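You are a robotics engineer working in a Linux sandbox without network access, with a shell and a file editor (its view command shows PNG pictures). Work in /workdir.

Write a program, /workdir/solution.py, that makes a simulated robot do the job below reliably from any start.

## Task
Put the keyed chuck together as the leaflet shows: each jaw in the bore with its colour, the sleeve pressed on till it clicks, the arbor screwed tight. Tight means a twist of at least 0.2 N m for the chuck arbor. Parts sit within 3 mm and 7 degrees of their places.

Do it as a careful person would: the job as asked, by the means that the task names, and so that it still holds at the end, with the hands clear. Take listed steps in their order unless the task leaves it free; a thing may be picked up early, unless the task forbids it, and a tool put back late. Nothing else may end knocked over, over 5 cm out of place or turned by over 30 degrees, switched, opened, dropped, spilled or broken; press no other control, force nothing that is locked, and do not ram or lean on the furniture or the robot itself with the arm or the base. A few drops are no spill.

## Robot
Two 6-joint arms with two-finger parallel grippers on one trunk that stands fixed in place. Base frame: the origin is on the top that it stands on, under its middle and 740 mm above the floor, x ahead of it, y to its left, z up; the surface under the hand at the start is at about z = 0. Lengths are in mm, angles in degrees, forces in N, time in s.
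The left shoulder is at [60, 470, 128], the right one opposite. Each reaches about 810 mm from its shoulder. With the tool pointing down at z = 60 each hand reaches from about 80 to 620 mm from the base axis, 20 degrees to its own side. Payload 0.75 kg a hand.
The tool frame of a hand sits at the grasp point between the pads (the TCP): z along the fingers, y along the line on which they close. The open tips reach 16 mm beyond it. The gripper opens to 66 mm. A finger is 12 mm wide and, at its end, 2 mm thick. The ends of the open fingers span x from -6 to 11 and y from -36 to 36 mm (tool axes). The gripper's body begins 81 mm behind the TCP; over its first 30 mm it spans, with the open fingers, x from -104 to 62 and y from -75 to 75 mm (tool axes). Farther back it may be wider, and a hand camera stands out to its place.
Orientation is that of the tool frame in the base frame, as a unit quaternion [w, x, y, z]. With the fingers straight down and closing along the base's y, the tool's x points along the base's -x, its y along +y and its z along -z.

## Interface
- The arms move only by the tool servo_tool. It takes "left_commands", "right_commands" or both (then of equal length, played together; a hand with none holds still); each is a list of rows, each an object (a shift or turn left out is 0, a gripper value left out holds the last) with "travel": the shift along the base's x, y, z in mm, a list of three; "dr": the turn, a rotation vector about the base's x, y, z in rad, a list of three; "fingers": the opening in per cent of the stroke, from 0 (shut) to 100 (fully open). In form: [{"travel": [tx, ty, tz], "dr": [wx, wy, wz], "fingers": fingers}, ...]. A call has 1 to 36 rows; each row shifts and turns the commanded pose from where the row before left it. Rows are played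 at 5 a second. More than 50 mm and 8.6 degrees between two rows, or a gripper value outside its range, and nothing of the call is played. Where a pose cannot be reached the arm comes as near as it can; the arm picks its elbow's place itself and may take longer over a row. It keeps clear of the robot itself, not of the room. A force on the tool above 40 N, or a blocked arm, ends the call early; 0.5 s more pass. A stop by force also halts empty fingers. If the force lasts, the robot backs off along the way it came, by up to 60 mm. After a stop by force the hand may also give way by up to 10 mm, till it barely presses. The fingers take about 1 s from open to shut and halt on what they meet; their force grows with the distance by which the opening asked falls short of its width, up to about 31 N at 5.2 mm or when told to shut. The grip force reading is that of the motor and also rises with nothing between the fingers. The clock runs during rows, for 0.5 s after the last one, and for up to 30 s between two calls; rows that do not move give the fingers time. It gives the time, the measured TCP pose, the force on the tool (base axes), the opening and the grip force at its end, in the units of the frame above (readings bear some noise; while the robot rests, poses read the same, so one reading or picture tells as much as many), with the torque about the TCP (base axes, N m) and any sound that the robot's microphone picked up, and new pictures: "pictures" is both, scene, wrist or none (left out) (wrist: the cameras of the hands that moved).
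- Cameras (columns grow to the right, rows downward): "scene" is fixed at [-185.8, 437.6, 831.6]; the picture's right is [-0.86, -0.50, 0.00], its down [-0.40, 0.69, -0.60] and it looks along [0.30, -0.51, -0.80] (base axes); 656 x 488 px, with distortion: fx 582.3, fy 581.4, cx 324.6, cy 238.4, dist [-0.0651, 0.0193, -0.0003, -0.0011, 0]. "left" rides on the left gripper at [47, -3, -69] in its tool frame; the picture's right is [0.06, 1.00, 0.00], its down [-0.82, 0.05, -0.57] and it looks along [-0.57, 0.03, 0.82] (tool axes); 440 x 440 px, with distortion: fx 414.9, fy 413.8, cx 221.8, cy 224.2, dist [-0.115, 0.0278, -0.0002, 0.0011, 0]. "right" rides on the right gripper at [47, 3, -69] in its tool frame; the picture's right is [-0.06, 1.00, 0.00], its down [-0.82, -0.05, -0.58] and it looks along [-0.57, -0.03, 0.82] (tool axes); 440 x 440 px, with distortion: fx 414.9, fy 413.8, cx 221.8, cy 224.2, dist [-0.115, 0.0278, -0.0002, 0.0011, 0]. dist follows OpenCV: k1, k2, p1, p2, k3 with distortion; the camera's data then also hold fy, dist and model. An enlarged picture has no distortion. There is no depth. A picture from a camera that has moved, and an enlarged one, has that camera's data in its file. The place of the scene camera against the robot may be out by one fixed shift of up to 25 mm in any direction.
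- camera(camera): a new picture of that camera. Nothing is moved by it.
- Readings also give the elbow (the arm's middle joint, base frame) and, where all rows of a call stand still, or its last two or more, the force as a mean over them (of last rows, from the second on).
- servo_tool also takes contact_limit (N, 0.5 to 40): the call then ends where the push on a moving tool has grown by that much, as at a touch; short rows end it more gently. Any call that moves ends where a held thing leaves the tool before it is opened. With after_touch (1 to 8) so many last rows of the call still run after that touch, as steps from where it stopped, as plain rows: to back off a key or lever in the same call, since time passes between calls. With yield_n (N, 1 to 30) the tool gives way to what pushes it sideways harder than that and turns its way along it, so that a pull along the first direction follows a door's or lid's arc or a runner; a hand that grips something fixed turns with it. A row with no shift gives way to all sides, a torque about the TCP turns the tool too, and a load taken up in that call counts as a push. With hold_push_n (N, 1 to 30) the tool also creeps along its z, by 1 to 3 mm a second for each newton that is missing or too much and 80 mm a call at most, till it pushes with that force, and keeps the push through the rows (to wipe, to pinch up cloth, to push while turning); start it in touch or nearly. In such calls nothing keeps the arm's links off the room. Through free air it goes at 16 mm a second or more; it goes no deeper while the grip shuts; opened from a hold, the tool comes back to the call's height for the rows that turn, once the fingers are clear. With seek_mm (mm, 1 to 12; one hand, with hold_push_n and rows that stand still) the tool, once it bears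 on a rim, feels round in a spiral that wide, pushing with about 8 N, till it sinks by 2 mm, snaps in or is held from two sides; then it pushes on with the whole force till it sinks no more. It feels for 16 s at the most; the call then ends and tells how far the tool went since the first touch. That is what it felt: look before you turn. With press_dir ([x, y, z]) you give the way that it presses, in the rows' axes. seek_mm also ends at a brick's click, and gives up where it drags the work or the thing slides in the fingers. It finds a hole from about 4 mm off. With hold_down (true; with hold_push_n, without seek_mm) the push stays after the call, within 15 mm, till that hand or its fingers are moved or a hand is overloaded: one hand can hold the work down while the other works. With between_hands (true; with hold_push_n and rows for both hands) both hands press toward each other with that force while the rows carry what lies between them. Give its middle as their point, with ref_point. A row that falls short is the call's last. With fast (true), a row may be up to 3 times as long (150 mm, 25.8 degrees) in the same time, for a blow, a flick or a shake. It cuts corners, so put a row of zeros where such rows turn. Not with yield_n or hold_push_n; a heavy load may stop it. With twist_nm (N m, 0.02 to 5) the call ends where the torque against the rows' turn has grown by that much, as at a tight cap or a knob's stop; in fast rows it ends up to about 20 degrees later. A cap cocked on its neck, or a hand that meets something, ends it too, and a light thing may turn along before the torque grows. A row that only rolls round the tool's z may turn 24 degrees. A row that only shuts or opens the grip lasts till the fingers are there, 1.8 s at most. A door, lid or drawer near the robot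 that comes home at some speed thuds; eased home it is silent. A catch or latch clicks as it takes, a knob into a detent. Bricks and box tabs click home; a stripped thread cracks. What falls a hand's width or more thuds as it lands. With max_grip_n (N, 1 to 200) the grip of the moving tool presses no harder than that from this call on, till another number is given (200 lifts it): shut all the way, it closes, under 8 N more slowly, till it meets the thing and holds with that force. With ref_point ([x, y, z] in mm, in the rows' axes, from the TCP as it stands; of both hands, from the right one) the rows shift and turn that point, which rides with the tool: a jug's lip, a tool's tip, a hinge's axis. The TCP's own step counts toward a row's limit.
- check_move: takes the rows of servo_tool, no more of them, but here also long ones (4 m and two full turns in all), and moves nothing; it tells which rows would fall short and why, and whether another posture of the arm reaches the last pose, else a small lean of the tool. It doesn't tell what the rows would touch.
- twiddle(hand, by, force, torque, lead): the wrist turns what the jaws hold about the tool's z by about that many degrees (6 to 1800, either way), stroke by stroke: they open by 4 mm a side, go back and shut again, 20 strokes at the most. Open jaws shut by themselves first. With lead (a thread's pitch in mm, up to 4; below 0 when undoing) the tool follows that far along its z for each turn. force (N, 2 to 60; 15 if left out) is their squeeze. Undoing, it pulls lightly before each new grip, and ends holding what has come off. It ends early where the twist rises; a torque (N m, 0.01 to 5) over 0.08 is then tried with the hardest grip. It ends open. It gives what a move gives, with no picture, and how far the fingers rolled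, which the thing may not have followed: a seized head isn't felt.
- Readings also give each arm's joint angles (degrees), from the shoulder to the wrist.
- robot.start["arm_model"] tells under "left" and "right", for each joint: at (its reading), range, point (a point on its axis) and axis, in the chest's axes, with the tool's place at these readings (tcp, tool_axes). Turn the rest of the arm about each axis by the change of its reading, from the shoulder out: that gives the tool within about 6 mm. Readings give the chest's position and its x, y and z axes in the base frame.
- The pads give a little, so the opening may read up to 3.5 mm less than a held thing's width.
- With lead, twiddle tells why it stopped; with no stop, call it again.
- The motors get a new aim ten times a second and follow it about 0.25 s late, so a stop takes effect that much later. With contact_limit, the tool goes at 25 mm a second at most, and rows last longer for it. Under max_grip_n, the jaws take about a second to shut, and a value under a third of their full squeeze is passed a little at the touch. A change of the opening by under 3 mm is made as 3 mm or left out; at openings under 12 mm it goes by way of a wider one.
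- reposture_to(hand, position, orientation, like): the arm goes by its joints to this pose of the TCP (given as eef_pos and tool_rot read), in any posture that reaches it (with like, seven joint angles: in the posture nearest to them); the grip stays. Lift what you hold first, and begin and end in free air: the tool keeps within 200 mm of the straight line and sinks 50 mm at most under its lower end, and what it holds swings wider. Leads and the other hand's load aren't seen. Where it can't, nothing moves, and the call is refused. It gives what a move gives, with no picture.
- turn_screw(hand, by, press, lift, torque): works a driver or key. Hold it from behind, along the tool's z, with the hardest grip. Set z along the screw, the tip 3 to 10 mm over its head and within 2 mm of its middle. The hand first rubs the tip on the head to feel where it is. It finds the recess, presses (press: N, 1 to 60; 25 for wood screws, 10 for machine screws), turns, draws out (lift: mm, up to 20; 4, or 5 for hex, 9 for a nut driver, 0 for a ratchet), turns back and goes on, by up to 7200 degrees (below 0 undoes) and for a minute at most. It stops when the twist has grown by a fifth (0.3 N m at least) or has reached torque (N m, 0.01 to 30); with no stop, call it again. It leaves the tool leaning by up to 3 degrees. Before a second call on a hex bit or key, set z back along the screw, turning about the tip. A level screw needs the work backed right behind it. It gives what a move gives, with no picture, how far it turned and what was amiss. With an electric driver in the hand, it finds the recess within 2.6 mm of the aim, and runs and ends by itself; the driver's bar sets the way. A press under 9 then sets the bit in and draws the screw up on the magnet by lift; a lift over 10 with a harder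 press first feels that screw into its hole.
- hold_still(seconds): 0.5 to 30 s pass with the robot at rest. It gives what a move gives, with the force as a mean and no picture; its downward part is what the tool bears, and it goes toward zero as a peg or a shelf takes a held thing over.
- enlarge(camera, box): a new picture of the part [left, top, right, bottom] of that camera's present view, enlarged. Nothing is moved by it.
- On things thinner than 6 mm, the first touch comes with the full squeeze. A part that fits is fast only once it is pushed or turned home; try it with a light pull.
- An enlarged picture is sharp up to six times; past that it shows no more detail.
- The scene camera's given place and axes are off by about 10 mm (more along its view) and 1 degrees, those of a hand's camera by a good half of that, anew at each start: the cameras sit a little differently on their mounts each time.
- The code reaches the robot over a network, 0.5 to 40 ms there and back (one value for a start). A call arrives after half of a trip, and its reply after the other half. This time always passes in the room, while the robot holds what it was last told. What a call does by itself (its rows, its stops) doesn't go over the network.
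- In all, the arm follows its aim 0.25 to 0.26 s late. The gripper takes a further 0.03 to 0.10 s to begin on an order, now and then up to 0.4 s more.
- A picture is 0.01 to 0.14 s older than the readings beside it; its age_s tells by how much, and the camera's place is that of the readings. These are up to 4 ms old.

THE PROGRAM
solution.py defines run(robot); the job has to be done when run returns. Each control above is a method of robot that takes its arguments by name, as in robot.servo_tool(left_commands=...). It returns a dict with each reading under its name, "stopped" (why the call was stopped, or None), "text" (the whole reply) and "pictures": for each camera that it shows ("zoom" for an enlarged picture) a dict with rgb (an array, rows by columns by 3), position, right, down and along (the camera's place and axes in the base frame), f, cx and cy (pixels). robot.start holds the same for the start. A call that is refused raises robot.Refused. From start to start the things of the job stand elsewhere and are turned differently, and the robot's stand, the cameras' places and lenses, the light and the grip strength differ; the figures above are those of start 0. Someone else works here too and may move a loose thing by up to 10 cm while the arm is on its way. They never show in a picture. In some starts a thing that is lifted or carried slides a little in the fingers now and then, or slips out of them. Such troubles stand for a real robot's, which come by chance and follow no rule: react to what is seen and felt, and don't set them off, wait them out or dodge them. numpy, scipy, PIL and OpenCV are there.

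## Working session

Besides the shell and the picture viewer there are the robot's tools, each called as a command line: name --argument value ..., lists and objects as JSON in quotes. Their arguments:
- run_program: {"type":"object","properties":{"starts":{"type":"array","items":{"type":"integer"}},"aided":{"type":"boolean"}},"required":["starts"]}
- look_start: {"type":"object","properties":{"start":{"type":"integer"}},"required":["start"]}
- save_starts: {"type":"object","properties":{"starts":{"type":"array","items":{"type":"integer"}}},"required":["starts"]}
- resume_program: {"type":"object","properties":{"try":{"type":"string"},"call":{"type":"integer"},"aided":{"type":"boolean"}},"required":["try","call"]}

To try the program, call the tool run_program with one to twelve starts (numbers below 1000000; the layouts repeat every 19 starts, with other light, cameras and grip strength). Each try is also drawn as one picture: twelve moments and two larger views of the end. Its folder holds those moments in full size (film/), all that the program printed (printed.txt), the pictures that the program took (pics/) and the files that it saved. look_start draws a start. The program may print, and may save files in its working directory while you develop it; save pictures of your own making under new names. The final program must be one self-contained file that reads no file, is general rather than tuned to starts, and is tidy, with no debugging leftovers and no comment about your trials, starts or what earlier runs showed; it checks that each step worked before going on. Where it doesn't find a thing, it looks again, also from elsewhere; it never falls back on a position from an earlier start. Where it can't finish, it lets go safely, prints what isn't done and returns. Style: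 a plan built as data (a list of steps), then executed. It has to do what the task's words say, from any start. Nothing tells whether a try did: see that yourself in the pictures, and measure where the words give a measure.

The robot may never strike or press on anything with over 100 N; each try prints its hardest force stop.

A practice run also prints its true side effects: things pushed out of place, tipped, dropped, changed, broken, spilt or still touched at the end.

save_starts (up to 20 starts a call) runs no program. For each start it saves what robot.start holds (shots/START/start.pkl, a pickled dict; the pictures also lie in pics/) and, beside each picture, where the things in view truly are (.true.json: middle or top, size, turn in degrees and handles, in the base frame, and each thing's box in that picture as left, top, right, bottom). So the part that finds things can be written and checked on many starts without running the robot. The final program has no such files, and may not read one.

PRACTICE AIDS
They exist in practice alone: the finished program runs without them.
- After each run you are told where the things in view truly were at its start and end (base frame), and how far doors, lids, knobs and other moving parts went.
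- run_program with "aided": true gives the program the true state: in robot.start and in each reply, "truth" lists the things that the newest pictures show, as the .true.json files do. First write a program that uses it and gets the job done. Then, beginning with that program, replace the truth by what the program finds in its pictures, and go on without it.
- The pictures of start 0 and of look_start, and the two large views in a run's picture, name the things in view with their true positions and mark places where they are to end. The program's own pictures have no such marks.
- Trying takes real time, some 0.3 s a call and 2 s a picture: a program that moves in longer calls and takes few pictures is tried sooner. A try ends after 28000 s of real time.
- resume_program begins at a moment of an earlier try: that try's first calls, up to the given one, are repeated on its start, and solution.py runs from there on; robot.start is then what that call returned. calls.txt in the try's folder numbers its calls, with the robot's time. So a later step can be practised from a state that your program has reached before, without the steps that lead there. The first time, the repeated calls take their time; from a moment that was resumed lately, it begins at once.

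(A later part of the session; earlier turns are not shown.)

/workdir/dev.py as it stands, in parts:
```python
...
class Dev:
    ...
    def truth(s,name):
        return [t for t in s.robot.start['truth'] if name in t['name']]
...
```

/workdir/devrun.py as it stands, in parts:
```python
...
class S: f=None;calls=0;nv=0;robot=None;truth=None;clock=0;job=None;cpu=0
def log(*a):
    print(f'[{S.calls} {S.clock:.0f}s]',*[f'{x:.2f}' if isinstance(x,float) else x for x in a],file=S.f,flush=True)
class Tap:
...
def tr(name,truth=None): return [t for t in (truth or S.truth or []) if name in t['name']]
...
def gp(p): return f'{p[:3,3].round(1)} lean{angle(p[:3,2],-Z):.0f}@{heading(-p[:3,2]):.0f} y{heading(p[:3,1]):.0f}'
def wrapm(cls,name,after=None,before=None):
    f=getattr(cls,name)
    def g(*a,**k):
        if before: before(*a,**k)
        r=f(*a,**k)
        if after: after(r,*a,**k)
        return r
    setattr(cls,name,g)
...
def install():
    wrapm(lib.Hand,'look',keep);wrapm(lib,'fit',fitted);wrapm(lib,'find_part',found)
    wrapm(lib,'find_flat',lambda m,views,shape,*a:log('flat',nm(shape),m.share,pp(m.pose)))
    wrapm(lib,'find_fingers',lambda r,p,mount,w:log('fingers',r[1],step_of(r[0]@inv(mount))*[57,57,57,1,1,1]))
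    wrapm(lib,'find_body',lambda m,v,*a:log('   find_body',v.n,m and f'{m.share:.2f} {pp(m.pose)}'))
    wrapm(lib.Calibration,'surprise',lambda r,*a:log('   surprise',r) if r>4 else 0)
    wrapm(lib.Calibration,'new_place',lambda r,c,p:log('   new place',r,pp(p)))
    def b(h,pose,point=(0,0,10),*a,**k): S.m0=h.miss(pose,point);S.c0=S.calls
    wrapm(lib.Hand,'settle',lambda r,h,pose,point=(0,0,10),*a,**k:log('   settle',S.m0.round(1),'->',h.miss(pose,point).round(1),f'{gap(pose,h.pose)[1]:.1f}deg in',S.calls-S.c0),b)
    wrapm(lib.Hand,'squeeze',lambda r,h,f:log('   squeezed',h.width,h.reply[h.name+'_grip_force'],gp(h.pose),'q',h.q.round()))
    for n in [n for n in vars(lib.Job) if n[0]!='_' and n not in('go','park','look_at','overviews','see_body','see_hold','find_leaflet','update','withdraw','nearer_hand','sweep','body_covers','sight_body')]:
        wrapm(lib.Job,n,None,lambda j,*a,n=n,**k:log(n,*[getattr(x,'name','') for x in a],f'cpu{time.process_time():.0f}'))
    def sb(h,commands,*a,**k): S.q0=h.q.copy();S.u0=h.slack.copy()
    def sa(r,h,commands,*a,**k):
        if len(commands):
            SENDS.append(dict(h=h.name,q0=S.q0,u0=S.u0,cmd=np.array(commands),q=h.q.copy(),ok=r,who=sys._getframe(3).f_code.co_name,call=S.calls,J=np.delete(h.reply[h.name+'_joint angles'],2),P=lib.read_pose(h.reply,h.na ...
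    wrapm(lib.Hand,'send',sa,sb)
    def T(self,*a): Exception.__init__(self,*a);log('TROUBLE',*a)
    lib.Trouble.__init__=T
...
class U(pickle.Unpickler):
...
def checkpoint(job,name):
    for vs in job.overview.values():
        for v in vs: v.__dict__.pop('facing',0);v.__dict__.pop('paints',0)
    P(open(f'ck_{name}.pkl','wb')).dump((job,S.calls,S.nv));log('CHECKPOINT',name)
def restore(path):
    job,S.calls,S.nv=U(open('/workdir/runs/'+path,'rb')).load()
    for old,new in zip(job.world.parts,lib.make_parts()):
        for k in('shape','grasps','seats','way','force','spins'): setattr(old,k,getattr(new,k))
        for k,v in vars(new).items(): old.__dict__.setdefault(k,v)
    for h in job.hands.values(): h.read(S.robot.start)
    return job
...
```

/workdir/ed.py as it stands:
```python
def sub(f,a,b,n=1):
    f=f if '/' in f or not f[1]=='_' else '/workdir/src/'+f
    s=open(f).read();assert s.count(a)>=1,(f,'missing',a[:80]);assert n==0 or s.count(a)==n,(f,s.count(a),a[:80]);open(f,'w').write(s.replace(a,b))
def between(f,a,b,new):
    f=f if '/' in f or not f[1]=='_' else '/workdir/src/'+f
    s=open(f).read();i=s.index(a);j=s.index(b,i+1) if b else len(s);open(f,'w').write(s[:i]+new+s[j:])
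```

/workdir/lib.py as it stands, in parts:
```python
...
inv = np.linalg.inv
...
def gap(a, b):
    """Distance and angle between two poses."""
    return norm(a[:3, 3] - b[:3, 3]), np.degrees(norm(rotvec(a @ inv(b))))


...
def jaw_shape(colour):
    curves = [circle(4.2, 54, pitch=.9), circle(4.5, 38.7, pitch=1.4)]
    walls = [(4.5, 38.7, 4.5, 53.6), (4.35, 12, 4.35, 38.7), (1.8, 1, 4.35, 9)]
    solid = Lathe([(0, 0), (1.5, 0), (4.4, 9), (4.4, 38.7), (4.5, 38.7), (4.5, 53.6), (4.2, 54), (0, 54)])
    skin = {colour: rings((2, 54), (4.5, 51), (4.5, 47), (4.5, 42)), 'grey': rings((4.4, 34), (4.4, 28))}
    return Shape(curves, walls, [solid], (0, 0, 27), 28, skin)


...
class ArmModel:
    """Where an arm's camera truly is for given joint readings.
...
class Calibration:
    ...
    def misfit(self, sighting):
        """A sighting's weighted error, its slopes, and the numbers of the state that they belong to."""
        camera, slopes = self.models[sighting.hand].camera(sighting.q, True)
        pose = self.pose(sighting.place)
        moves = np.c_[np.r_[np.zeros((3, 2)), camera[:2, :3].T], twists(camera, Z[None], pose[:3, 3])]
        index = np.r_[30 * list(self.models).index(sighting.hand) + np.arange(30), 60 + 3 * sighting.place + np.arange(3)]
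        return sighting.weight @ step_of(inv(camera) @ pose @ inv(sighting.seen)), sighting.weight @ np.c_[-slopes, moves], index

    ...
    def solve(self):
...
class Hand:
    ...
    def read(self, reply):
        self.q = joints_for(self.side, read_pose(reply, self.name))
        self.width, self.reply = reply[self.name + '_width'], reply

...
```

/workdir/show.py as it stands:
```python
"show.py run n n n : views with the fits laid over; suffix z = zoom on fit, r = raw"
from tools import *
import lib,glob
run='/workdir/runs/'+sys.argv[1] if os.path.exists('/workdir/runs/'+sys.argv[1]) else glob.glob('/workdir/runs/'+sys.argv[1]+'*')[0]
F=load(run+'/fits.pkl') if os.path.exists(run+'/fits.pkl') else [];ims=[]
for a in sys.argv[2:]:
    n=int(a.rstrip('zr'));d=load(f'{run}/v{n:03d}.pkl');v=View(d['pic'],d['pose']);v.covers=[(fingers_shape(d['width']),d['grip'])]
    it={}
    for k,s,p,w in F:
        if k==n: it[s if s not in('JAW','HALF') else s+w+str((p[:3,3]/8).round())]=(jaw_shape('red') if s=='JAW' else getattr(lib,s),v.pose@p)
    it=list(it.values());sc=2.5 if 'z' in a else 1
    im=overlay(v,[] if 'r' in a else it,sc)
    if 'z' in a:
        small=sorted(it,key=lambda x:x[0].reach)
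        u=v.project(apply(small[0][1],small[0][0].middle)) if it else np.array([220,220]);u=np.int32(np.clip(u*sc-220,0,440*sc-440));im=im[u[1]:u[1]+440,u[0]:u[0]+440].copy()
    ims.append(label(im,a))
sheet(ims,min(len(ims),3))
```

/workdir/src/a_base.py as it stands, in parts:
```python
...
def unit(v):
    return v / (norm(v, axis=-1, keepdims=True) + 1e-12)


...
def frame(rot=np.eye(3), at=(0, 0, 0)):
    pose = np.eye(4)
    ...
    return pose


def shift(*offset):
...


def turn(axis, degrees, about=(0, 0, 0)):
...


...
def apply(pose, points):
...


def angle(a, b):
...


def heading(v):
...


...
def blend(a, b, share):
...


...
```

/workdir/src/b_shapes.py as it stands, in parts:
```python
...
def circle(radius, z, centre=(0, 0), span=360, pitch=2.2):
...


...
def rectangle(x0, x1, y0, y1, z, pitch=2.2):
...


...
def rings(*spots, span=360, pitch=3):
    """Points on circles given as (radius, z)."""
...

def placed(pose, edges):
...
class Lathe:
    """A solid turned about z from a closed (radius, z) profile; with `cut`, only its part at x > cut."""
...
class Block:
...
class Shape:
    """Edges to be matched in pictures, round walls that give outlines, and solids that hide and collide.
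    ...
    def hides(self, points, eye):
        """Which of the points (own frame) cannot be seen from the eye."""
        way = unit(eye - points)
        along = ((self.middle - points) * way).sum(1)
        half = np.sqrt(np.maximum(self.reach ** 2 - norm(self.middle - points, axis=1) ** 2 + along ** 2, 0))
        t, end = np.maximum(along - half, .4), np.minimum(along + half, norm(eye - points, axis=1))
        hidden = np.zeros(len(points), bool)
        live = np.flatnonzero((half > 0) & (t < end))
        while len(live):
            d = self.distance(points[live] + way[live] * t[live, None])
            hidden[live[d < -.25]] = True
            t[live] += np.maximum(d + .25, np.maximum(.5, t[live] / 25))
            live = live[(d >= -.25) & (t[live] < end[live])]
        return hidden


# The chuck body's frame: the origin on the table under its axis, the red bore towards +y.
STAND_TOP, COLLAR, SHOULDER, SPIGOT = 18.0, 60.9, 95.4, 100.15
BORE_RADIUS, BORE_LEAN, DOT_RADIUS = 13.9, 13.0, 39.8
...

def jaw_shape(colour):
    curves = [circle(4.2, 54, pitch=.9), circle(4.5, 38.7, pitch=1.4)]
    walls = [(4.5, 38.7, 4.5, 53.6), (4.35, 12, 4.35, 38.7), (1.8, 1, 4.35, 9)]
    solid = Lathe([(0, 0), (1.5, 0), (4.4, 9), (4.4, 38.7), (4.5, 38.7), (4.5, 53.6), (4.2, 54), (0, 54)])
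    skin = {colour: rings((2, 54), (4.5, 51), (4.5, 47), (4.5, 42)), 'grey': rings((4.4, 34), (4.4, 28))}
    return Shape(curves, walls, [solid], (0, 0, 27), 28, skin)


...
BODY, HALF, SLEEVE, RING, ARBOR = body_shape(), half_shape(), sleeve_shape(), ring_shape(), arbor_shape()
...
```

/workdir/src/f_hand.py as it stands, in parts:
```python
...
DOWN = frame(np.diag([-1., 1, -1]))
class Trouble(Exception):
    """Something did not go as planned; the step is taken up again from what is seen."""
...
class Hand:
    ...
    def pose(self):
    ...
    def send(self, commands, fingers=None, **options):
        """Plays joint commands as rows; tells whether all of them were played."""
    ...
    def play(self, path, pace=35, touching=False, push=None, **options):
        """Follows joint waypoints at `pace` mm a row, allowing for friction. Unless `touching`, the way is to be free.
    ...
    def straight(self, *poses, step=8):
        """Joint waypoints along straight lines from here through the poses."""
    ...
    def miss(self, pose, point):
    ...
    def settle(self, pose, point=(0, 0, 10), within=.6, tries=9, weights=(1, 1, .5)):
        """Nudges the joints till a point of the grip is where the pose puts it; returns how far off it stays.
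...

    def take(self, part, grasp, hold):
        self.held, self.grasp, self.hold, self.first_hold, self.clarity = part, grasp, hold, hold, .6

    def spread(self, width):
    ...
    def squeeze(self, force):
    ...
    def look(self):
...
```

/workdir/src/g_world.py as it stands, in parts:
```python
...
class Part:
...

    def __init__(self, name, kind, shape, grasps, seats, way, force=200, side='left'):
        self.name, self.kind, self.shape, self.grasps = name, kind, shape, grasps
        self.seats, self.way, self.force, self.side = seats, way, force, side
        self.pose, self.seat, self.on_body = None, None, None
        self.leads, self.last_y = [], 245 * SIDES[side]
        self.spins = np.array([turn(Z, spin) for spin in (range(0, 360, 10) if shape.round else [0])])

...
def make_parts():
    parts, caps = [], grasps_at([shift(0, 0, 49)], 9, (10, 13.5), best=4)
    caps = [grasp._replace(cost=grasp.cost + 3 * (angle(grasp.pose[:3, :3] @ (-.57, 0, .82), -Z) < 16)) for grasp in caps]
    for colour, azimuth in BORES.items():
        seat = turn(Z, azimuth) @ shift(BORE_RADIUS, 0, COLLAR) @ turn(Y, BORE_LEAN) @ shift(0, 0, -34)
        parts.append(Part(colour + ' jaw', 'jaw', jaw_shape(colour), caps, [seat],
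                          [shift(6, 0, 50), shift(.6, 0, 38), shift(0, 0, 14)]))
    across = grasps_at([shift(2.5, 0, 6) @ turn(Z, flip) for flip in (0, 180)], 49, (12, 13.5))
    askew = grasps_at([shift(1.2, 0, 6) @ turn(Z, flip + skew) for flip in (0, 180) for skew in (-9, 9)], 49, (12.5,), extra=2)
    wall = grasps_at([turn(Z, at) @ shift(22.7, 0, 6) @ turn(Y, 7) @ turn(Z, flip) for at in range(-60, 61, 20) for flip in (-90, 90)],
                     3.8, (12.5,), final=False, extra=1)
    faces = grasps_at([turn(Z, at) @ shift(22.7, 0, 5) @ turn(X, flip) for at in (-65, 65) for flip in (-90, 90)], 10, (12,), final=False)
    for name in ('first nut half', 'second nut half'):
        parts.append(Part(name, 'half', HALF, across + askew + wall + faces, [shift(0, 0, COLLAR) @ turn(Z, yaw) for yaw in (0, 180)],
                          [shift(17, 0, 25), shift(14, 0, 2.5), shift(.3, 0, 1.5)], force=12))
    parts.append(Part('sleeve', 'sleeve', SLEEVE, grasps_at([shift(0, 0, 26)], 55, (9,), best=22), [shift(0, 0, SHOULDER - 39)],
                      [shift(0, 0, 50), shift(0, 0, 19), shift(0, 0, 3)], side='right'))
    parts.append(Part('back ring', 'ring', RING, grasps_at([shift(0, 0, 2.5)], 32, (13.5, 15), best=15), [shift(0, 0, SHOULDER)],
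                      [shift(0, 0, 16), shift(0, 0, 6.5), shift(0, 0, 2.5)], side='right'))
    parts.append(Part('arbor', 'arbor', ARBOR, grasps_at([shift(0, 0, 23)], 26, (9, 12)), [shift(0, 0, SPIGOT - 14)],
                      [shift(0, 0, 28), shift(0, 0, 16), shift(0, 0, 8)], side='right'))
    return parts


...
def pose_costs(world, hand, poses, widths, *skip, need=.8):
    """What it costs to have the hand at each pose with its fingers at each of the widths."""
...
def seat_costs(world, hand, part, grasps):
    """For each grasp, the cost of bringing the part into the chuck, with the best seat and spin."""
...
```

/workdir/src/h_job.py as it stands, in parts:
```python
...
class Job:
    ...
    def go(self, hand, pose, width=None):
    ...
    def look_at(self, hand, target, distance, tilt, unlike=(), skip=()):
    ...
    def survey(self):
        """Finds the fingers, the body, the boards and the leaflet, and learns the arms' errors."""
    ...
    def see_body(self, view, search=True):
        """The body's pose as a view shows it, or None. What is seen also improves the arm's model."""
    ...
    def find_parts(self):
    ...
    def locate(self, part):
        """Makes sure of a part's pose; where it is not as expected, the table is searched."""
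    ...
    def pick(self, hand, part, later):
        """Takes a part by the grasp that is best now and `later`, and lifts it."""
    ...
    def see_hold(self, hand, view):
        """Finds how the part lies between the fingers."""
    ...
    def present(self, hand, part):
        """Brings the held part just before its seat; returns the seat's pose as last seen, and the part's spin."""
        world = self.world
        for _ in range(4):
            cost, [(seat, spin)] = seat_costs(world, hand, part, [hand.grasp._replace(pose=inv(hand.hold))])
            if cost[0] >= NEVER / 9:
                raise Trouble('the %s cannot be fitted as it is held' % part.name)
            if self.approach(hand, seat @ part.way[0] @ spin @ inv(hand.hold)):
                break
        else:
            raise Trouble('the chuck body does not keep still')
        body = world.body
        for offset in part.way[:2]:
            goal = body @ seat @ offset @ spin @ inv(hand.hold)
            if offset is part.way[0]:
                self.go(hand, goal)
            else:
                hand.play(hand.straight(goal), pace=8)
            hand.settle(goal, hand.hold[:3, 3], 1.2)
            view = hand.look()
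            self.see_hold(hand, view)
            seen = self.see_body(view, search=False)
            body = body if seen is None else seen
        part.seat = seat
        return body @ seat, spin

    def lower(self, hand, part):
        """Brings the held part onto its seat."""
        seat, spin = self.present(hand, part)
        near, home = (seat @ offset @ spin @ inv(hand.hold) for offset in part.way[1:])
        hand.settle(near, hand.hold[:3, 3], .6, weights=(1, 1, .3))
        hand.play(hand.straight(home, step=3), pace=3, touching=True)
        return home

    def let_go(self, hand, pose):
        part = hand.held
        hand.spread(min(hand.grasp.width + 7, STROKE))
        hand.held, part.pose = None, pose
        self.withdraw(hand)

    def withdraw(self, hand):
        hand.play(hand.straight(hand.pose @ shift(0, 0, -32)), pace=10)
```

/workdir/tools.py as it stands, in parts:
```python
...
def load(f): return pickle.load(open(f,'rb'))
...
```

```bash
cd /workdir; python show.py 028 43 44 45 46 75 77;  grep -A16 '125 222' runs/028*/out.txt | cut -c1-200
```

```text
[125 222s]    fit see_hold JAW v[43] sh0.58 p0.69 n102 d[1.1 1.1 0.1] r[ 0.  -0.8 -0. ]
[125 222s] lower left yellow jaw cpu4
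[125 222s] present left yellow jaw cpu4
[125 222s] approach left  cpu4
[127 226s]    fit see_hold JAW v[44] sh0.51 p0.92 n103 d[0.7 0.5 0.5] r[0.2 1.  0.1]
[127 226s]    fit see_body BODY v[44] sh0.73 p0.50 n256 d[0.7 0.7 0. ] r[-0. -0.  0.]
[127 226s]    fit see_body BODY v[44] sh0.73 p0.50 n253 d[0.3 0.2 0. ] r[-0. -0. -0.]
[130 232s]    settle [1.  0.7 0.5] -> [-0.9 -0.   0.6] 1.0deg in 2
[131 232s]    fit see_hold JAW v[45] sh0.66 p0.81 n107 d[ 0.2 -0.   0.1] r[-0.2  0.1 -0. ]
[131 232s]    fit see_body BODY v[45] sh0.77 p0.50 n14 d[ 0.1  0.2 -0.1] r[ 0. -0. -0.]
[141 246s]    settle [ 0.8  1.5 -2.2] -> [ 1.7  0.9 -1.9] 1.6deg in 9
[142 246s]    fit see_hold JAW v[46] sh0.59 p0.83 n108 d[ 0.  -0.4 -0. ] r[-0.5 -0.6 -0.2]
[142 246s]    fit see_body BODY v[46] sh0.70 p0.50 n51 d[-0.   0.5 -0.1] r[-0.2  0.   0.1]
[151 259s]    settle [ 1.6  1.3 -1.9] -> [-1.  -0.8 -1.2] 1.2deg in 9
[152 262s] home miss [11.61  4.36  0.36]
[152 262s] let_go left  cpu6
[154 265s] CHECKPOINT yellow
[154 265s] locate blue jaw cpu7
[154 265s] examine left blue jaw cpu7
[158 272s]    found JAW 0.67 [222. 145.  37.] t1;
```

View /workdir/tmp/a.png

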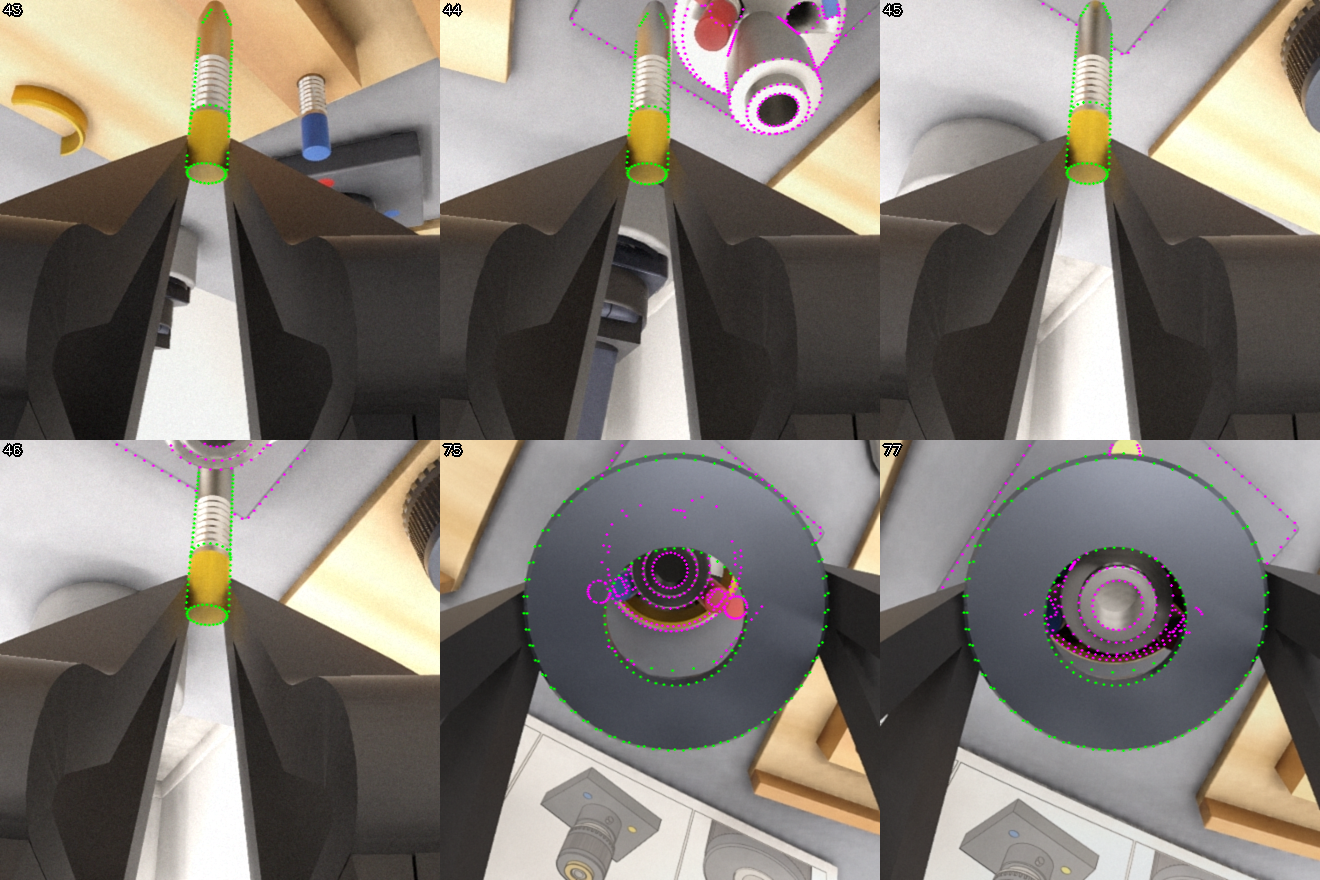

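```bash
cd /workdir; cat > an17.py <<'E'
from tools import *
run=glob.glob('runs/'+sys.argv[1]+'*')[0];F=load(run+'/fits.pkl');key=sys.argv[2];sh=sys.argv[3]
shape=jaw_shape('red') if sh=='JAW' else getattr(sys.modules['lib'],sh)
for n in map(int,sys.argv[4:]):
    d=load(f'{run}/v{n:03d}.pkl');T=[t for t in d['truth'] if key in t['name']];B=[t for t in d['truth'] if 'body' in t['name']]
    f={s:d['pose']@p for k,s,p,w in F if k==n}
    print(n,'est',apply(f[sh],shape.middle) if sh in f else None,'tilt',sh in f and round(angle(f[sh][:3,2],Z),1),sh in f and round(heading(f[sh][:3,2])),'body',f['BODY'][:3,3] if 'BODY' in f else None,'| true',[(t['centre'],t['tilt'],t['foot_top_z']) for t in T],[t['centre'] for t in B])
E
python an17.py 028 yellow JAW 41 42 43 44 45 46;python an17.py 028 blue JAW 49 50 51 52 53;  python an17.py 024 yellow JAW 42 43 44 45 46; python -c "
from tools import *
print([t for t in load('runs/028_start12/v045.pkl')['truth'] if 'yellow' in t['name']])"
```

```text
41 est [214.24 199.18  35.33] tilt 1.6 50 body None | true [([217.0, 198.0, 36.0], 0, [9.0, 63.0])] [[188.0, 10.0, 50.0]]
42 est [216.28 199.91  35.13] tilt 1.1 28 body None | true [([217.0, 198.0, 36.0], 0, [9.0, 63.0])] [[188.0, 10.0, 50.0]]
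43 est [217.14 199.65  69.24] tilt 0.6 72 body None | true [([217.0, 197.0, 70.0], 0, [43.0, 97.0])] [[188.0, 10.0, 50.0]]
44 est [177.72  42.17  99.05] tilt 11.3 -150 body [185.6    9.68  -0.07] | true [([179.0, 41.0, 97.0], 13, [70.0, 125.0])] [[188.0, 10.0, 50.0]]
45 est [158.48  -1.57 101.37] tilt 13.0 -158 body [185.63   9.43  -0.1 ] | true [([157.0, -3.0, 96.0], 13, [69.0, 124.0])] [[188.0, 10.0, 50.0]]
46 est [162.41   0.31  93.07] tilt 15.2 -162 body [185.52   9.62  -0.12] | true [([161.0, -1.0, 88.0], 14, [61.0, 116.0])] [[188.0, 10.0, 50.0]]
49 est [221.78 145.17  37.19] tilt 0.7 -81 body None | true [([223.0, 143.0, 36.0], 0, [9.0, 63.0])] [[187.0, 11.0, 50.0]]
50 est [221.8  145.73  71.61] tilt 1.0 -109 body None | true [([224.0, 144.0, 70.0], 0, [43.0, 97.0])] [[187.0, 11.0, 50.0]]
51 est [209.38 -10.04 122.03] tilt 12.7 -41 body [183.88  11.72   0.65] | true [([213.0, -11.0, 117.0], 12, [90.0, 145.0])] [[187.0, 11.0, 50.0]]
52 est [206.53  -7.37 103.5 ] tilt 14.2 -41 body [183.82  11.72   0.24] | true [([210.0, -8.0, 99.0], 13, [72.0, 127.0])] [[187.0, 11.0, 50.0]]
53 est [199.78  -2.17  90.99] tilt 12.8 -34 body [183.8   11.57   0.26] | true [([204.0, -3.0, 88.0], 13, [60.0, 115.0])] [[187.0, 11.0, 50.0]]
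42 est [213.33 199.29  36.  ] tilt 1.0 -14 body None | true [([217.0, 198.0, 36.0], 0, [9.0, 63.0])] [[188.0, 10.0, 50.0]]
43 est [213.59 198.01  70.23] tilt 1.5 -46 body None | true [([217.0, 196.0, 70.0], 1, [43.0, 97.0])] [[188.0, 10.0, 50.0]]
44 est [156.35  -1.34 134.73] tilt 12.0 -149 body [185.37   9.48  -0.06] | true [([156.0, -3.0, 131.0], 11, [103.0, 159.0])] [[188.0, 10.0, 50.0]]
45 est [158.28  -0.91  99.71] tilt 12.3 -157 body [185.2    9.8   -0.05] | true [([157.0, -3.0, 96.0], 11, [68.0, 124.0])] [[188.0, 10.0, 50.0]]
46 est [163.93  -0.42  92.75] tilt 13.9 -157 body [186.17   9.79  -0.11] | true [([162.0, -2.0, 89.0], 13, [61.0, 116.0])] [[188.0, 10.0, 50.0]]
[{'name': 'yellow chuck jaw', 'centre': [157.0, -3.0, 96.0], 'size': [9.0, 9.0, 54.0], 'yaw': -114.0, 'tilt': 13, 'foot_top_z': [69.0, 124.0]}]
```

```bash
cd /workdir; cat > an18.py <<'E'
from devrun import *
import copy
res=[]
for f in sorted(glob.glob('runs/01[78]*/ck_survey.pkl')):
    class R: start=load('shots/12/start.pkl')
    S.robot=R()
    try: job,_,_=U(open(f,'rb')).load()
    except Exception as e: print(f,e);continue
    c=job.calibration;boards={p for _,p in job.boards.values()};orig=list(c.sightings);row=[]
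    for sb,sd in [(.97,1),(.98,1),(.99,1),(1,1),(.985,.99),(.985,1),(.985,1.01)]:
        ss=[]
        for s in orig:
            k,top=(sd,9*Z) if s.place in boards else (sb,100.2*Z)
            ss.append(s._replace(seen=frame(s.seen[:3,:3],k*s.seen[:3,3]-s.seen[:3,:3]@top*(1-k))))
        c.sightings=ss;c.solve();c.solve()
        cost=sum(32*(np.sqrt(1+(e@e)/16)-1) for e in (c.misfit(s)[0] for s in ss))+sum(((m.errors.ravel()/ArmModel.SPREAD)**2).sum() for m in c.models.values())
        row.append(cost)
    row=np.array(row);a=np.polyfit([.97,.98,.99,1],row[:4],2);b=np.polyfit([.99,1,1.01],row[4:],2)
    print(f[5:16],len(orig),row.round(),'body %.4f board %.4f'%(-a[1]/2/a[0],-b[1]/2/b[0]));res.append(row)
row=np.sum(res,0);a=np.polyfit([.97,.98,.99,1],row[:4],2);b=np.polyfit([.99,1,1.01],row[4:],2);print(-a[1]/2/a[0],-b[1]/2/b[0])
print([ (t['name'],t['size']) for t in job.truth])
E
python an18.py; python - <<'E'
import json,glob
f=glob.glob('/workdir/shots/12/**/*scene*.true.json',recursive=True)[0];print(open(f).read()[:900])
E
```

```text
017_start19 20 [16. 11. 13. 24. 27. 11. 21.] body 0.9817 board 1.0012
017_start22 20 [40. 39. 45. 57. 62. 41. 42.] body 0.9768 board 1.0046
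017_start23 20 [24. 19. 22. 31. 30. 20. 34.] body 0.9815 board 0.9992
017_start24 20 [24. 18. 17. 23. 27. 16. 30.] body 0.9860 board 0.9993
017_start25 19 [32. 27. 28. 35. 41. 26. 35.] body 0.9838 board 1.0011
017_start26 20 [21. 16. 20. 31. 37. 17. 23.] body 0.9806 board 1.0026
017_start27 20 [24. 17. 19. 28. 31. 17. 30.] body 0.9833 board 1.0002
018_start29 20 [47. 43. 45. 53. 59. 43. 48.] body 0.9817 board 1.0027
018_start30 20 [53. 49. 51. 60. 64. 49. 57.] body 0.9811 board 1.0016
018_start31 20 [29. 25. 28. 39. 46. 26. 32.] body 0.9805 board 1.0027
018_start32 20 [19. 14. 15. 22. 22. 14. 26.] body 0.9833 board 0.9989
018_start33 20 [19. 15. 16. 24. 27. 14. 25.] body 0.9826 board 1.0004
018_start34 20 [20. 16. 20. 31. 33. 17. 26.] body 0.9798 board 1.0015
018_start35 20 [ 92.  85.  85.  91. 106.  84.  84.] body 0.9854 board 1.0051
018_start36 20 [28. 22. 22. 28. 34. 21. 29.] body 0.9851 board 1.0012
018_start37 20 [63. 57. 58. 67. 75. 57. 63.] body 0.9829 board 1.0026
0.9821913753763947 1.0015524997236613
[('chuck body on its stand', [110.0, 100.0, 100.0]), ('red chuck jaw', [9.0, 9.0, 54.0]), ('yellow chuck jaw', [9.0, 9.0, 54.0]), ('blue chuck jaw', [9.0, 9.0, 54.0]), ('split nut half', [24.0, 49.0, 10.0]), ('split nut half', [24.0, 49.0, 10.0]), ('back ring', [32.0, 32.0, 5.0]), ('knurled sleeve', [55.0, 55.0, 39.0]), ('chuck arbor', [25.0, 25.0, 66.0]), ('chuck leaflet', [420.0, 193.0, 265.0]), ('sleeve board', [190.0, 190.0, 25.0]), ('jaw board', [190.0, 190.0, 31.0])]
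{"time_s": 0.0, "things": [{"name": "chuck body on its stand", "centre": [188.0, 10.0, 50.0], "size": [110.0, 100.0, 100.0], "yaw": -9.0, "tilt": 0, "foot_top_z": [0.0, 101.0], "box": [237, 240, 305, 301]}, {"name": "red chuck jaw", "centre": [210.0, 253.0, 36.0], "size": [9.0, 9.0, 54.0], "yaw": -83.0, "tilt": 0, "foot_top_z": [9.0, 63.0], "box": [170, 322, 178, 336]}, {"name": "yellow chuck jaw", "centre": [217.0, 198.0, 36.0], "size": [9.0, 9.0, 54.0], "yaw": -83.0, "tilt": 0, "foot_top_z": [9.0, 63.0], "box": [189, 302, 197, 316]}, {"name": "blue chuck jaw", "centre": [223.0, 143.0, 36.0], "size": [9.0, 9.0, 54.0], "yaw": -83.0, "tilt": 0, "foot_top_z": [9.0, 63.0], "box": [208, 284, 215, 297]}, {"name": "split nut half", "centre": [98.0, 167.0, 14.0], "size": [24.0, 49.0, 10.0], "yaw": -23.0, "tilt": 0, "foot_top_z": [9.0, 19.0], "box": [238, 335, 263, 352]}, {"name": "split nut hal
```

```bash
cd /workdir
python - <<'E'
from ed import *
between('b_shapes.py','STAND_TOP, COLLAR, SHOULDER','def jaw_shape','''STAND_TOP, FLANGE, COLLAR, SHOULDER, SPIGOT = 19.85, 56.8, 62.0, 95.85, 100.5
BORE_RADIUS, BORE_LEAN, DOT_RADIUS = 13.65, 13.5, 39.1
BORES = {'red': 90, 'yellow': 210, 'blue': 330}


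def body_shape():
    curves = [rectangle(-54, 54, -49.1, 49.1, STAND_TOP, 4), circle(24.35, COLLAR), circle(27.45, FLANGE), circle(27.45, 54.1, pitch=4),
              circle(11.93, SHOULDER), circle(7.86, SPIGOT, pitch=1.6), circle(5.1, SPIGOT, pitch=1.2)]
    skin = {}
    for colour, azimuth in BORES.items():
        marks = [circle(5.5, STAND_TOP, (DOT_RADIUS, 0), pitch=1.2), rectangle(19.8, 24.2, -3.2, 3.2, COLLAR, 1.2),
                 circle(4.96, COLLAR, (BORE_RADIUS, 0))]
        curves += [placed(turn(Z, azimuth), mark) for mark in marks]
        skin[colour] = apply(turn(Z, azimuth), rings((3, STAND_TOP)) + X * DOT_RADIUS)
    profile = [(0, 19), (24.9, 19), (24.9, 45), (19.6, 45), (19.6, 54.1), (27.45, 54.1), (27.45, FLANGE), (24.35, FLANGE),
               (24.35, COLLAR), (7.6, COLLAR), (11.93, 79.6), (11.93, SHOULDER), (7.86, SHOULDER), (7.86, SPIGOT), (0, SPIGOT)]
    walls = [(11.93, 79.6, 11.93, SHOULDER), (7.6, COLLAR, 11.93, 79.6), (24.9, STAND_TOP, 24.9, 45)]
    solids = [Lathe(profile), Block(-54, 54, -49.1, 49.1, 0, STAND_TOP), Block(-4, 4, -33, -24, 27, 36)]
    return Shape(curves, walls, solids, (0, 0, 25), 80, skin)


''')
sub('b_shapes.py',"np.maximum(.5, t[live] / 25))","np.clip(t[live] / 25, .5, 2))")
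sub('g_world.py',"    caps = [grasp._replace(cost=grasp.cost + 3 * (angle(grasp.pose[:3, :3] @ (-.57, 0, .82), -Z) < 16)) for grasp in caps]\n",
"""    slants = [angle(grasp.pose[:3, :3] @ (-.51, 0, .86), -Z) for grasp in caps]
    caps = [grasp._replace(cost=grasp.cost + 1.5 * (slant < 10) + 2 * (slant > 48)) for grasp, slant in zip(caps, slants)]
""")
sub('g_world.py',"(10, 13.5), best=4)","(10, 13.5))")
sub('g_world.py',"[shift(0, 0, SHOULDER - 39)]","[shift(0, 0, FLANGE)]")
sub('g_world.py',"[shift(0, 0, 50), shift(0, 0, 19), shift(0, 0, 3)]","[shift(0, 0, 50), shift(0, 0, 19), shift(0, 0, 7)]")
between('h_job.py',"        body = world.body\n        for offset in part.way[:2]","    def let_go(",'''        part.seat = seat
        self.go(hand, world.body @ seat @ part.way[0] @ spin @ inv(hand.hold))
        return spin

    def aim(self, hand, body, pose, within):
        """Brings the held part to a pose in the body's frame and looks; returns the body's pose as it shows from there."""
        goal = body @ pose @ inv(hand.hold)
        if gap(goal, hand.pose)[0] > 4:
            hand.play(hand.straight(goal), pace=8)
        hand.settle(goal, hand.hold[:3, 3], within)
        view = hand.look()
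        self.see_hold(hand, view)
        seen = self.see_body(view, search=False)
        return body if seen is None else seen

    def slide_in(self, hand, near, home, force):
        """Moves the held part along a line in short steps, pushing where it is held up; tells whether it got through."""
        point, length = hand.hold[:3, 3], gap(near, home)[0]
        way = unit(apply(home, point) - apply(near, point))
        for gone in np.r_[np.arange(7, length - 2, 7), length]:
            goal = blend(near, home, gone / length)
            for push in (0, force / 2, force):
                hand.play(hand.straight(goal, step=3), pace=3, touching=True, push=(push * way, point))
                if hand.miss(goal, point) @ way < 2:
                    break
            else:
                return False
        hand.relax()
        return True

    def lower(self, hand, part):
        """Brings the held part onto its seat."""
        spin, body = self.present(hand, part), self.world.body
        far, near, home = (part.seat @ offset @ spin for offset in part.way)
        body = self.aim(hand, body, far, 2)
        for nudge in ((0, 0), (0, 0), (1, 0), (-.5, .9), (-.5, -.9), (-1.4, 0), (.7, -1.2), (.7, 1.2)):
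            body = shift(*nudge, 0) @ self.aim(hand, body, near, 1.5)
            start, goal = body @ near @ inv(hand.hold), body @ home @ inv(hand.hold)
            hand.settle(start, hand.hold[:3, 3], part.play, weights=(1, 1, .3))
            if self.slide_in(hand, start, goal, part.push):
                return goal
            body = shift(*nudge, 0) @ body if False else shift(-nudge[0], -nudge[1], 0) @ body
        raise Trouble('the %s does not go into its place' % part.name)

''')
sub('h_job.py',"            body = shift(*nudge, 0) @ body if False else shift(-nudge[0], -nudge[1], 0) @ body\n","")
sub('h_job.py',"""            body = shift(*nudge, 0) @ self.aim(hand, body, near, 1.5)
            start, goal = body @ near @ inv(hand.hold), body @ home @ inv(hand.hold)
""","""            body = self.aim(hand, body, near, 1.5)
            start, goal = (shift(*nudge, 0) @ body @ pose @ inv(hand.hold) for pose in (near, home))
""")
sub('h_job.py','''"""Brings the held part just before its seat; returns the seat's pose as last seen, and the part's spin."""''','''"""Chooses a seat for the held part and brings the part before it; returns the part's spin."""''')
sub('f_hand.py',"    def take(",'''    def relax(self):
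        """Takes off whatever push is left."""
        self.send([self.q])

    def take(''')
sub('g_world.py',"force=200, side='left'):","play, push, force=200, side='left'):")
sub('g_world.py',"self.seats, self.way, self.force, self.side = seats, way, force, side","self.seats, self.way, self.play, self.push, self.force, self.side = seats, way, play, push, force, side")
sub('g_world.py',"shift(0, 0, 14)]))","shift(0, 0, 14)], 1, 2))")
sub('g_world.py',"shift(.3, 0, 1.5)], force=12","shift(1, 0, 1.5)], .9, 2, force=12")
sub('g_world.py',"shift(0, 0, 7)], side","shift(0, 0, 7)], .7, 8, side")
sub('g_world.py',"shift(0, 0, 2.5)], side","shift(0, 0, 1.5)], .5, 8, side")
sub('g_world.py',"shift(0, 0, 8)], side","shift(0, 0, 11)], .5, 8, side")
sub('devrun.py',"'force','spins')","'force','spins','play','push')")
sub('devrun.py',"'body_covers','sight_body')","'body_covers','sight_body','aim','present','approach','examine','slide_in')")
sub('devrun.py',"    def T(self","""    wrapm(lib.Job,'slide_in',lambda r,j,h,near,home,f:log('   slide_in',r,h.miss(home,h.hold[:3,3]).round(1),f'{gap(home,h.pose)[1]:.1f}deg'))
    def T(self""")
E
python build.py; cat > solution.py <<'E'
import sys; sys.path.insert(0,'/workdir')
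from devrun import *
@guard
def run(robot):
    job=Job(robot);job.survey();job.find_parts();checkpoint(job,'survey');w=job.world
    for part in w.parts[:5]:
        hand=job.hands['left']
        for k in range(3):
          try:
            job.locate(part)
            job.pick(hand,part,seat_costs(w,hand,part,part.grasps)[0]+[g.cost for g in part.grasps]);break
          except Trouble: pass
        if 'second' in part.name: part.way[-1]=shift(4.5,0,1.5)
        home=job.lower(hand,part)
        job.let_go(hand,w.body@part.seat);part.on_body=part.seat
        checkpoint(job,part.name.split()[0])
    h=hand
    poses=np.array([w.body@shift(0,0,COLLAR+6)@turn(Z,a)@turn(Y,p)@DOWN@shift(0,0,-12.5) for a in (90,270,60,120,240,300) for p in range(-40,41,5)])
    cost=pose_costs(w,h,poses,(66,52),*w.parts[3:5],need=.2)+3*(1+poses[:,2,2])+np.repeat([0,0,1,1,1,1],17)
    g=poses[cost.argmin()];log('nut',cost.min(),gp(g))
    job.go(h,g@shift(0,0,-30),66);h.spread(66);body=job.see_body(h.look());g=body@inv(w.body)@g
    h.play(h.straight(g),pace=6);h.settle(g,within=.9,weights=(1,1,1));h.squeeze(10);h.look();h.spread(62);job.withdraw(h)
    job.see_body(job.look_at(h,apply(w.body,70*Z),150,12,(),[BODY]));log(tr('split nut'))
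    checkpoint(job,'nut')
    part=w.parts[5];h=job.hands['right'];job.locate(part)
    job.pick(h,part,seat_costs(w,h,part,part.grasps)[0]+[g.cost for g in part.grasps])
    checkpoint(job,'sleeve_held')
    home=job.lower(h,part);h.look();log(tr('knurled'))
    checkpoint(job,'sleeve_low')
E
```

```text
(no output)
```

run_program --starts '[12]' --aided true

```text
start 12: the program ran to its end; ended at 251 s after 120 calls; force stops 0; side effects: ck yellow is still touched; picture: runs/029_start12/film.png
truly, at the start (base frame, mm): chuck body on its stand middle [188.0, 10.0, 50.0], turned -9.0 degrees; red chuck jaw middle [210.0, 253.0, 36.0], turned -83.0 degrees; yellow chuck jaw middle [217.0, 198.0, 36.0], turned -83.0 degrees; blue chuck jaw middle [223.0, 143.0, 36.0], turned -83.0 degrees; split nut half middle [98.0, 167.0, 14.0], turned -23.0 degrees; split nut half middle [131.0, 289.0, 11.0], turned 112.0 degrees; back ring middle [116.0, -224.0, 20.0], turned -92.0 degrees; knurled sleeve middle [175.0, -118.0, 28.0], turned 173.0 degrees; chuck arbor middle [216.0, -288.0, 14.0], turned -97.0 degrees; chuck leaflet middle [401.0, -13.0, 133.0], turned -92.0 degrees; jaw board middle [172.0, 193.0, 16.0], turned -83.0 degrees; sleeve board middle [158.0, -178.0, 13.0], turned -92.0 degrees
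truly, at the end (base frame, mm): chuck body on its stand middle [188.0, 10.0, 50.0], turned -9.0 degrees; red chuck jaw middle [189.0, 22.0, 56.0], turned -98.0 degrees; yellow chuck jaw middle [217.0, 200.0, 69.0], turned -83.0 degrees; blue chuck jaw middle [223.0, 143.0, 36.0], turned -83.0 degrees; split nut half middle [98.0, 167.0, 14.0], turned -23.0 degrees; split nut half middle [131.0, 289.0, 11.0], turned 112.0 degrees; back ring middle [116.0, -224.0, 20.0], turned -92.0 degrees; knurled sleeve middle [175.0, -118.0, 28.0], turned 173.0 degrees; chuck arbor middle [216.0, -288.0, 14.0], turned -97.0 degrees; jaw board middle [172.0, 193.0, 16.0], turned -83.0 degrees; chuck leaflet middle [401.0, -13.0, 133.0], turned -92.0 degrees; sleeve board middle [158.0, -178.0, 13.0], turned -92.0 degrees
Trouble('the %s cannot be fitted as it is held' % part.name)
lib.Trouble: the yellow jaw cannot be fitted as it is held
```

```bash
cd /workdir; W=200 ./o | grep -v 'fit scan\|let_go\|locate\|fit see_hold\|found\|flat' | tail -100
```

```text
runs/029_start12
[0 0s] survey cpu1
[12 21s] fingers 0.91 [-0.13 -0.17 -0.27 -3.17  3.37 -5.73]
[12 21s] measure left cpu1
[12 21s]    find_body 5 0.82 [170.9  -4.4   0.4] t4@42 x-10
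[12 21s]    new place 0 [170.9  -4.4   0.4] t4@42 x-10
[20 38s] find_board left cpu4
[20 38s]    new place 1 [178.1 197.4  -0.7] t0@-120 x-82
[32 63s] fingers 0.90 [-0.04 -0.17  0.34 -8.57 -3.39  2.89]
[32 63s] measure right cpu6
[32 63s]    find_body 14 0.80 [163.7  18.9  14.4] t5@-23 x-11
[32 63s]    new place 2 [163.7  18.9  14.4] t5@-23 x-11
[40 83s] find_board right cpu9
[40 83s]    new place 3 [ 165.5 -185.1    0.1] t0@169 x-94
[46 100s] find_parts cpu12
[46 100s] scan left   cpu12
[59 119s] scan right   cpu33
[72 157s] CHECKPOINT survey
[77 179s] pick left red jaw  cpu46
[80 185s]    fit pick JAW v[35] sh0.67 p0.94 n84 d[-0.1  1.3  0.4] r[0.2 0.1 0. ]
[81 187s]    settle [-0.1 -0.7 -0.5] -> [-0.1 -0.7 -0.5] 0.3deg in 0
[83 191s]    settle [ 0.  -0.8 -0.8] -> [0.  0.5 0.8] 0.3deg in 1
[84 192s]    squeezed 8.20 30.20 [209.7 250.9  67.6] lean0@20 y7 q [ 54.  -9. 133.   4.  55. -30.]
[86 194s] lower left red jaw cpu48
[89 200s]    settle [ 0.   0.5 -0.2] -> [ 0.   0.5 -0.2] 0.3deg in 0
[93 204s]    settle [-2.3 -2.2  0.9] -> [-0.  0. -0.] 0.7deg in 2
[95 206s]    settle [-0.1 -1.8  0.2] -> [-0.2 -0.8 -0.2] 1.4deg in 1
[102 217s]    slide_in True [-0.6 -3.2 -0.8] 0.5deg
[104 220s] CHECKPOINT red
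[108 226s] pick left yellow jaw  cpu52
[112 239s]    fit pick JAW v[42] sh0.65 p0.57 n85 d[0.8 1.4 0.5] r[0.8 0.5 0. ]
[115 244s]    settle [ 0.7 -0.8  2.2] -> [0.9 0.5 0.7] 0.6deg in 2
[117 247s]    settle [ 0.1 -0.3 -1.2] -> [ 0.5 -0.8  0.4] 0.2deg in 1
[118 248s]    squeezed 8.00 29.80 [216.  201.5  68.1] lean29@104 y-165 q [ 51. -15. 144.  29.  25. 136.]
[120 251s] lower left yellow jaw cpu55
[120 251s] TROUBLE the yellow jaw cannot be fitted as it is held
[120 251s] Traceback (most recent call last):
  File "/workdir/devrun.py", line 112, in run
    try: f(begin(robot))
         ~^^^^^^^^^^^^^^
  File "solution.py", line 14, in run
    home=job.lower(hand,part)
  File "/workdir/devrun.py", line 29, in g
    r=f(*a,**k)
  File "/workdir/lib.py", line 1550, in lower
    spin, body = self.present(hand, part), self.world.body
                 ~~~~~~~~~~~~^^^^^^^^^^^^
  File "/workdir/lib.py", line 1513, in present
    raise Trouble('the %s cannot be fitted as it is held' % part.name)
lib.Trouble: the yellow jaw cannot be fitted as it is held

[120 251s] end real 154.41 cpu 55.24
```

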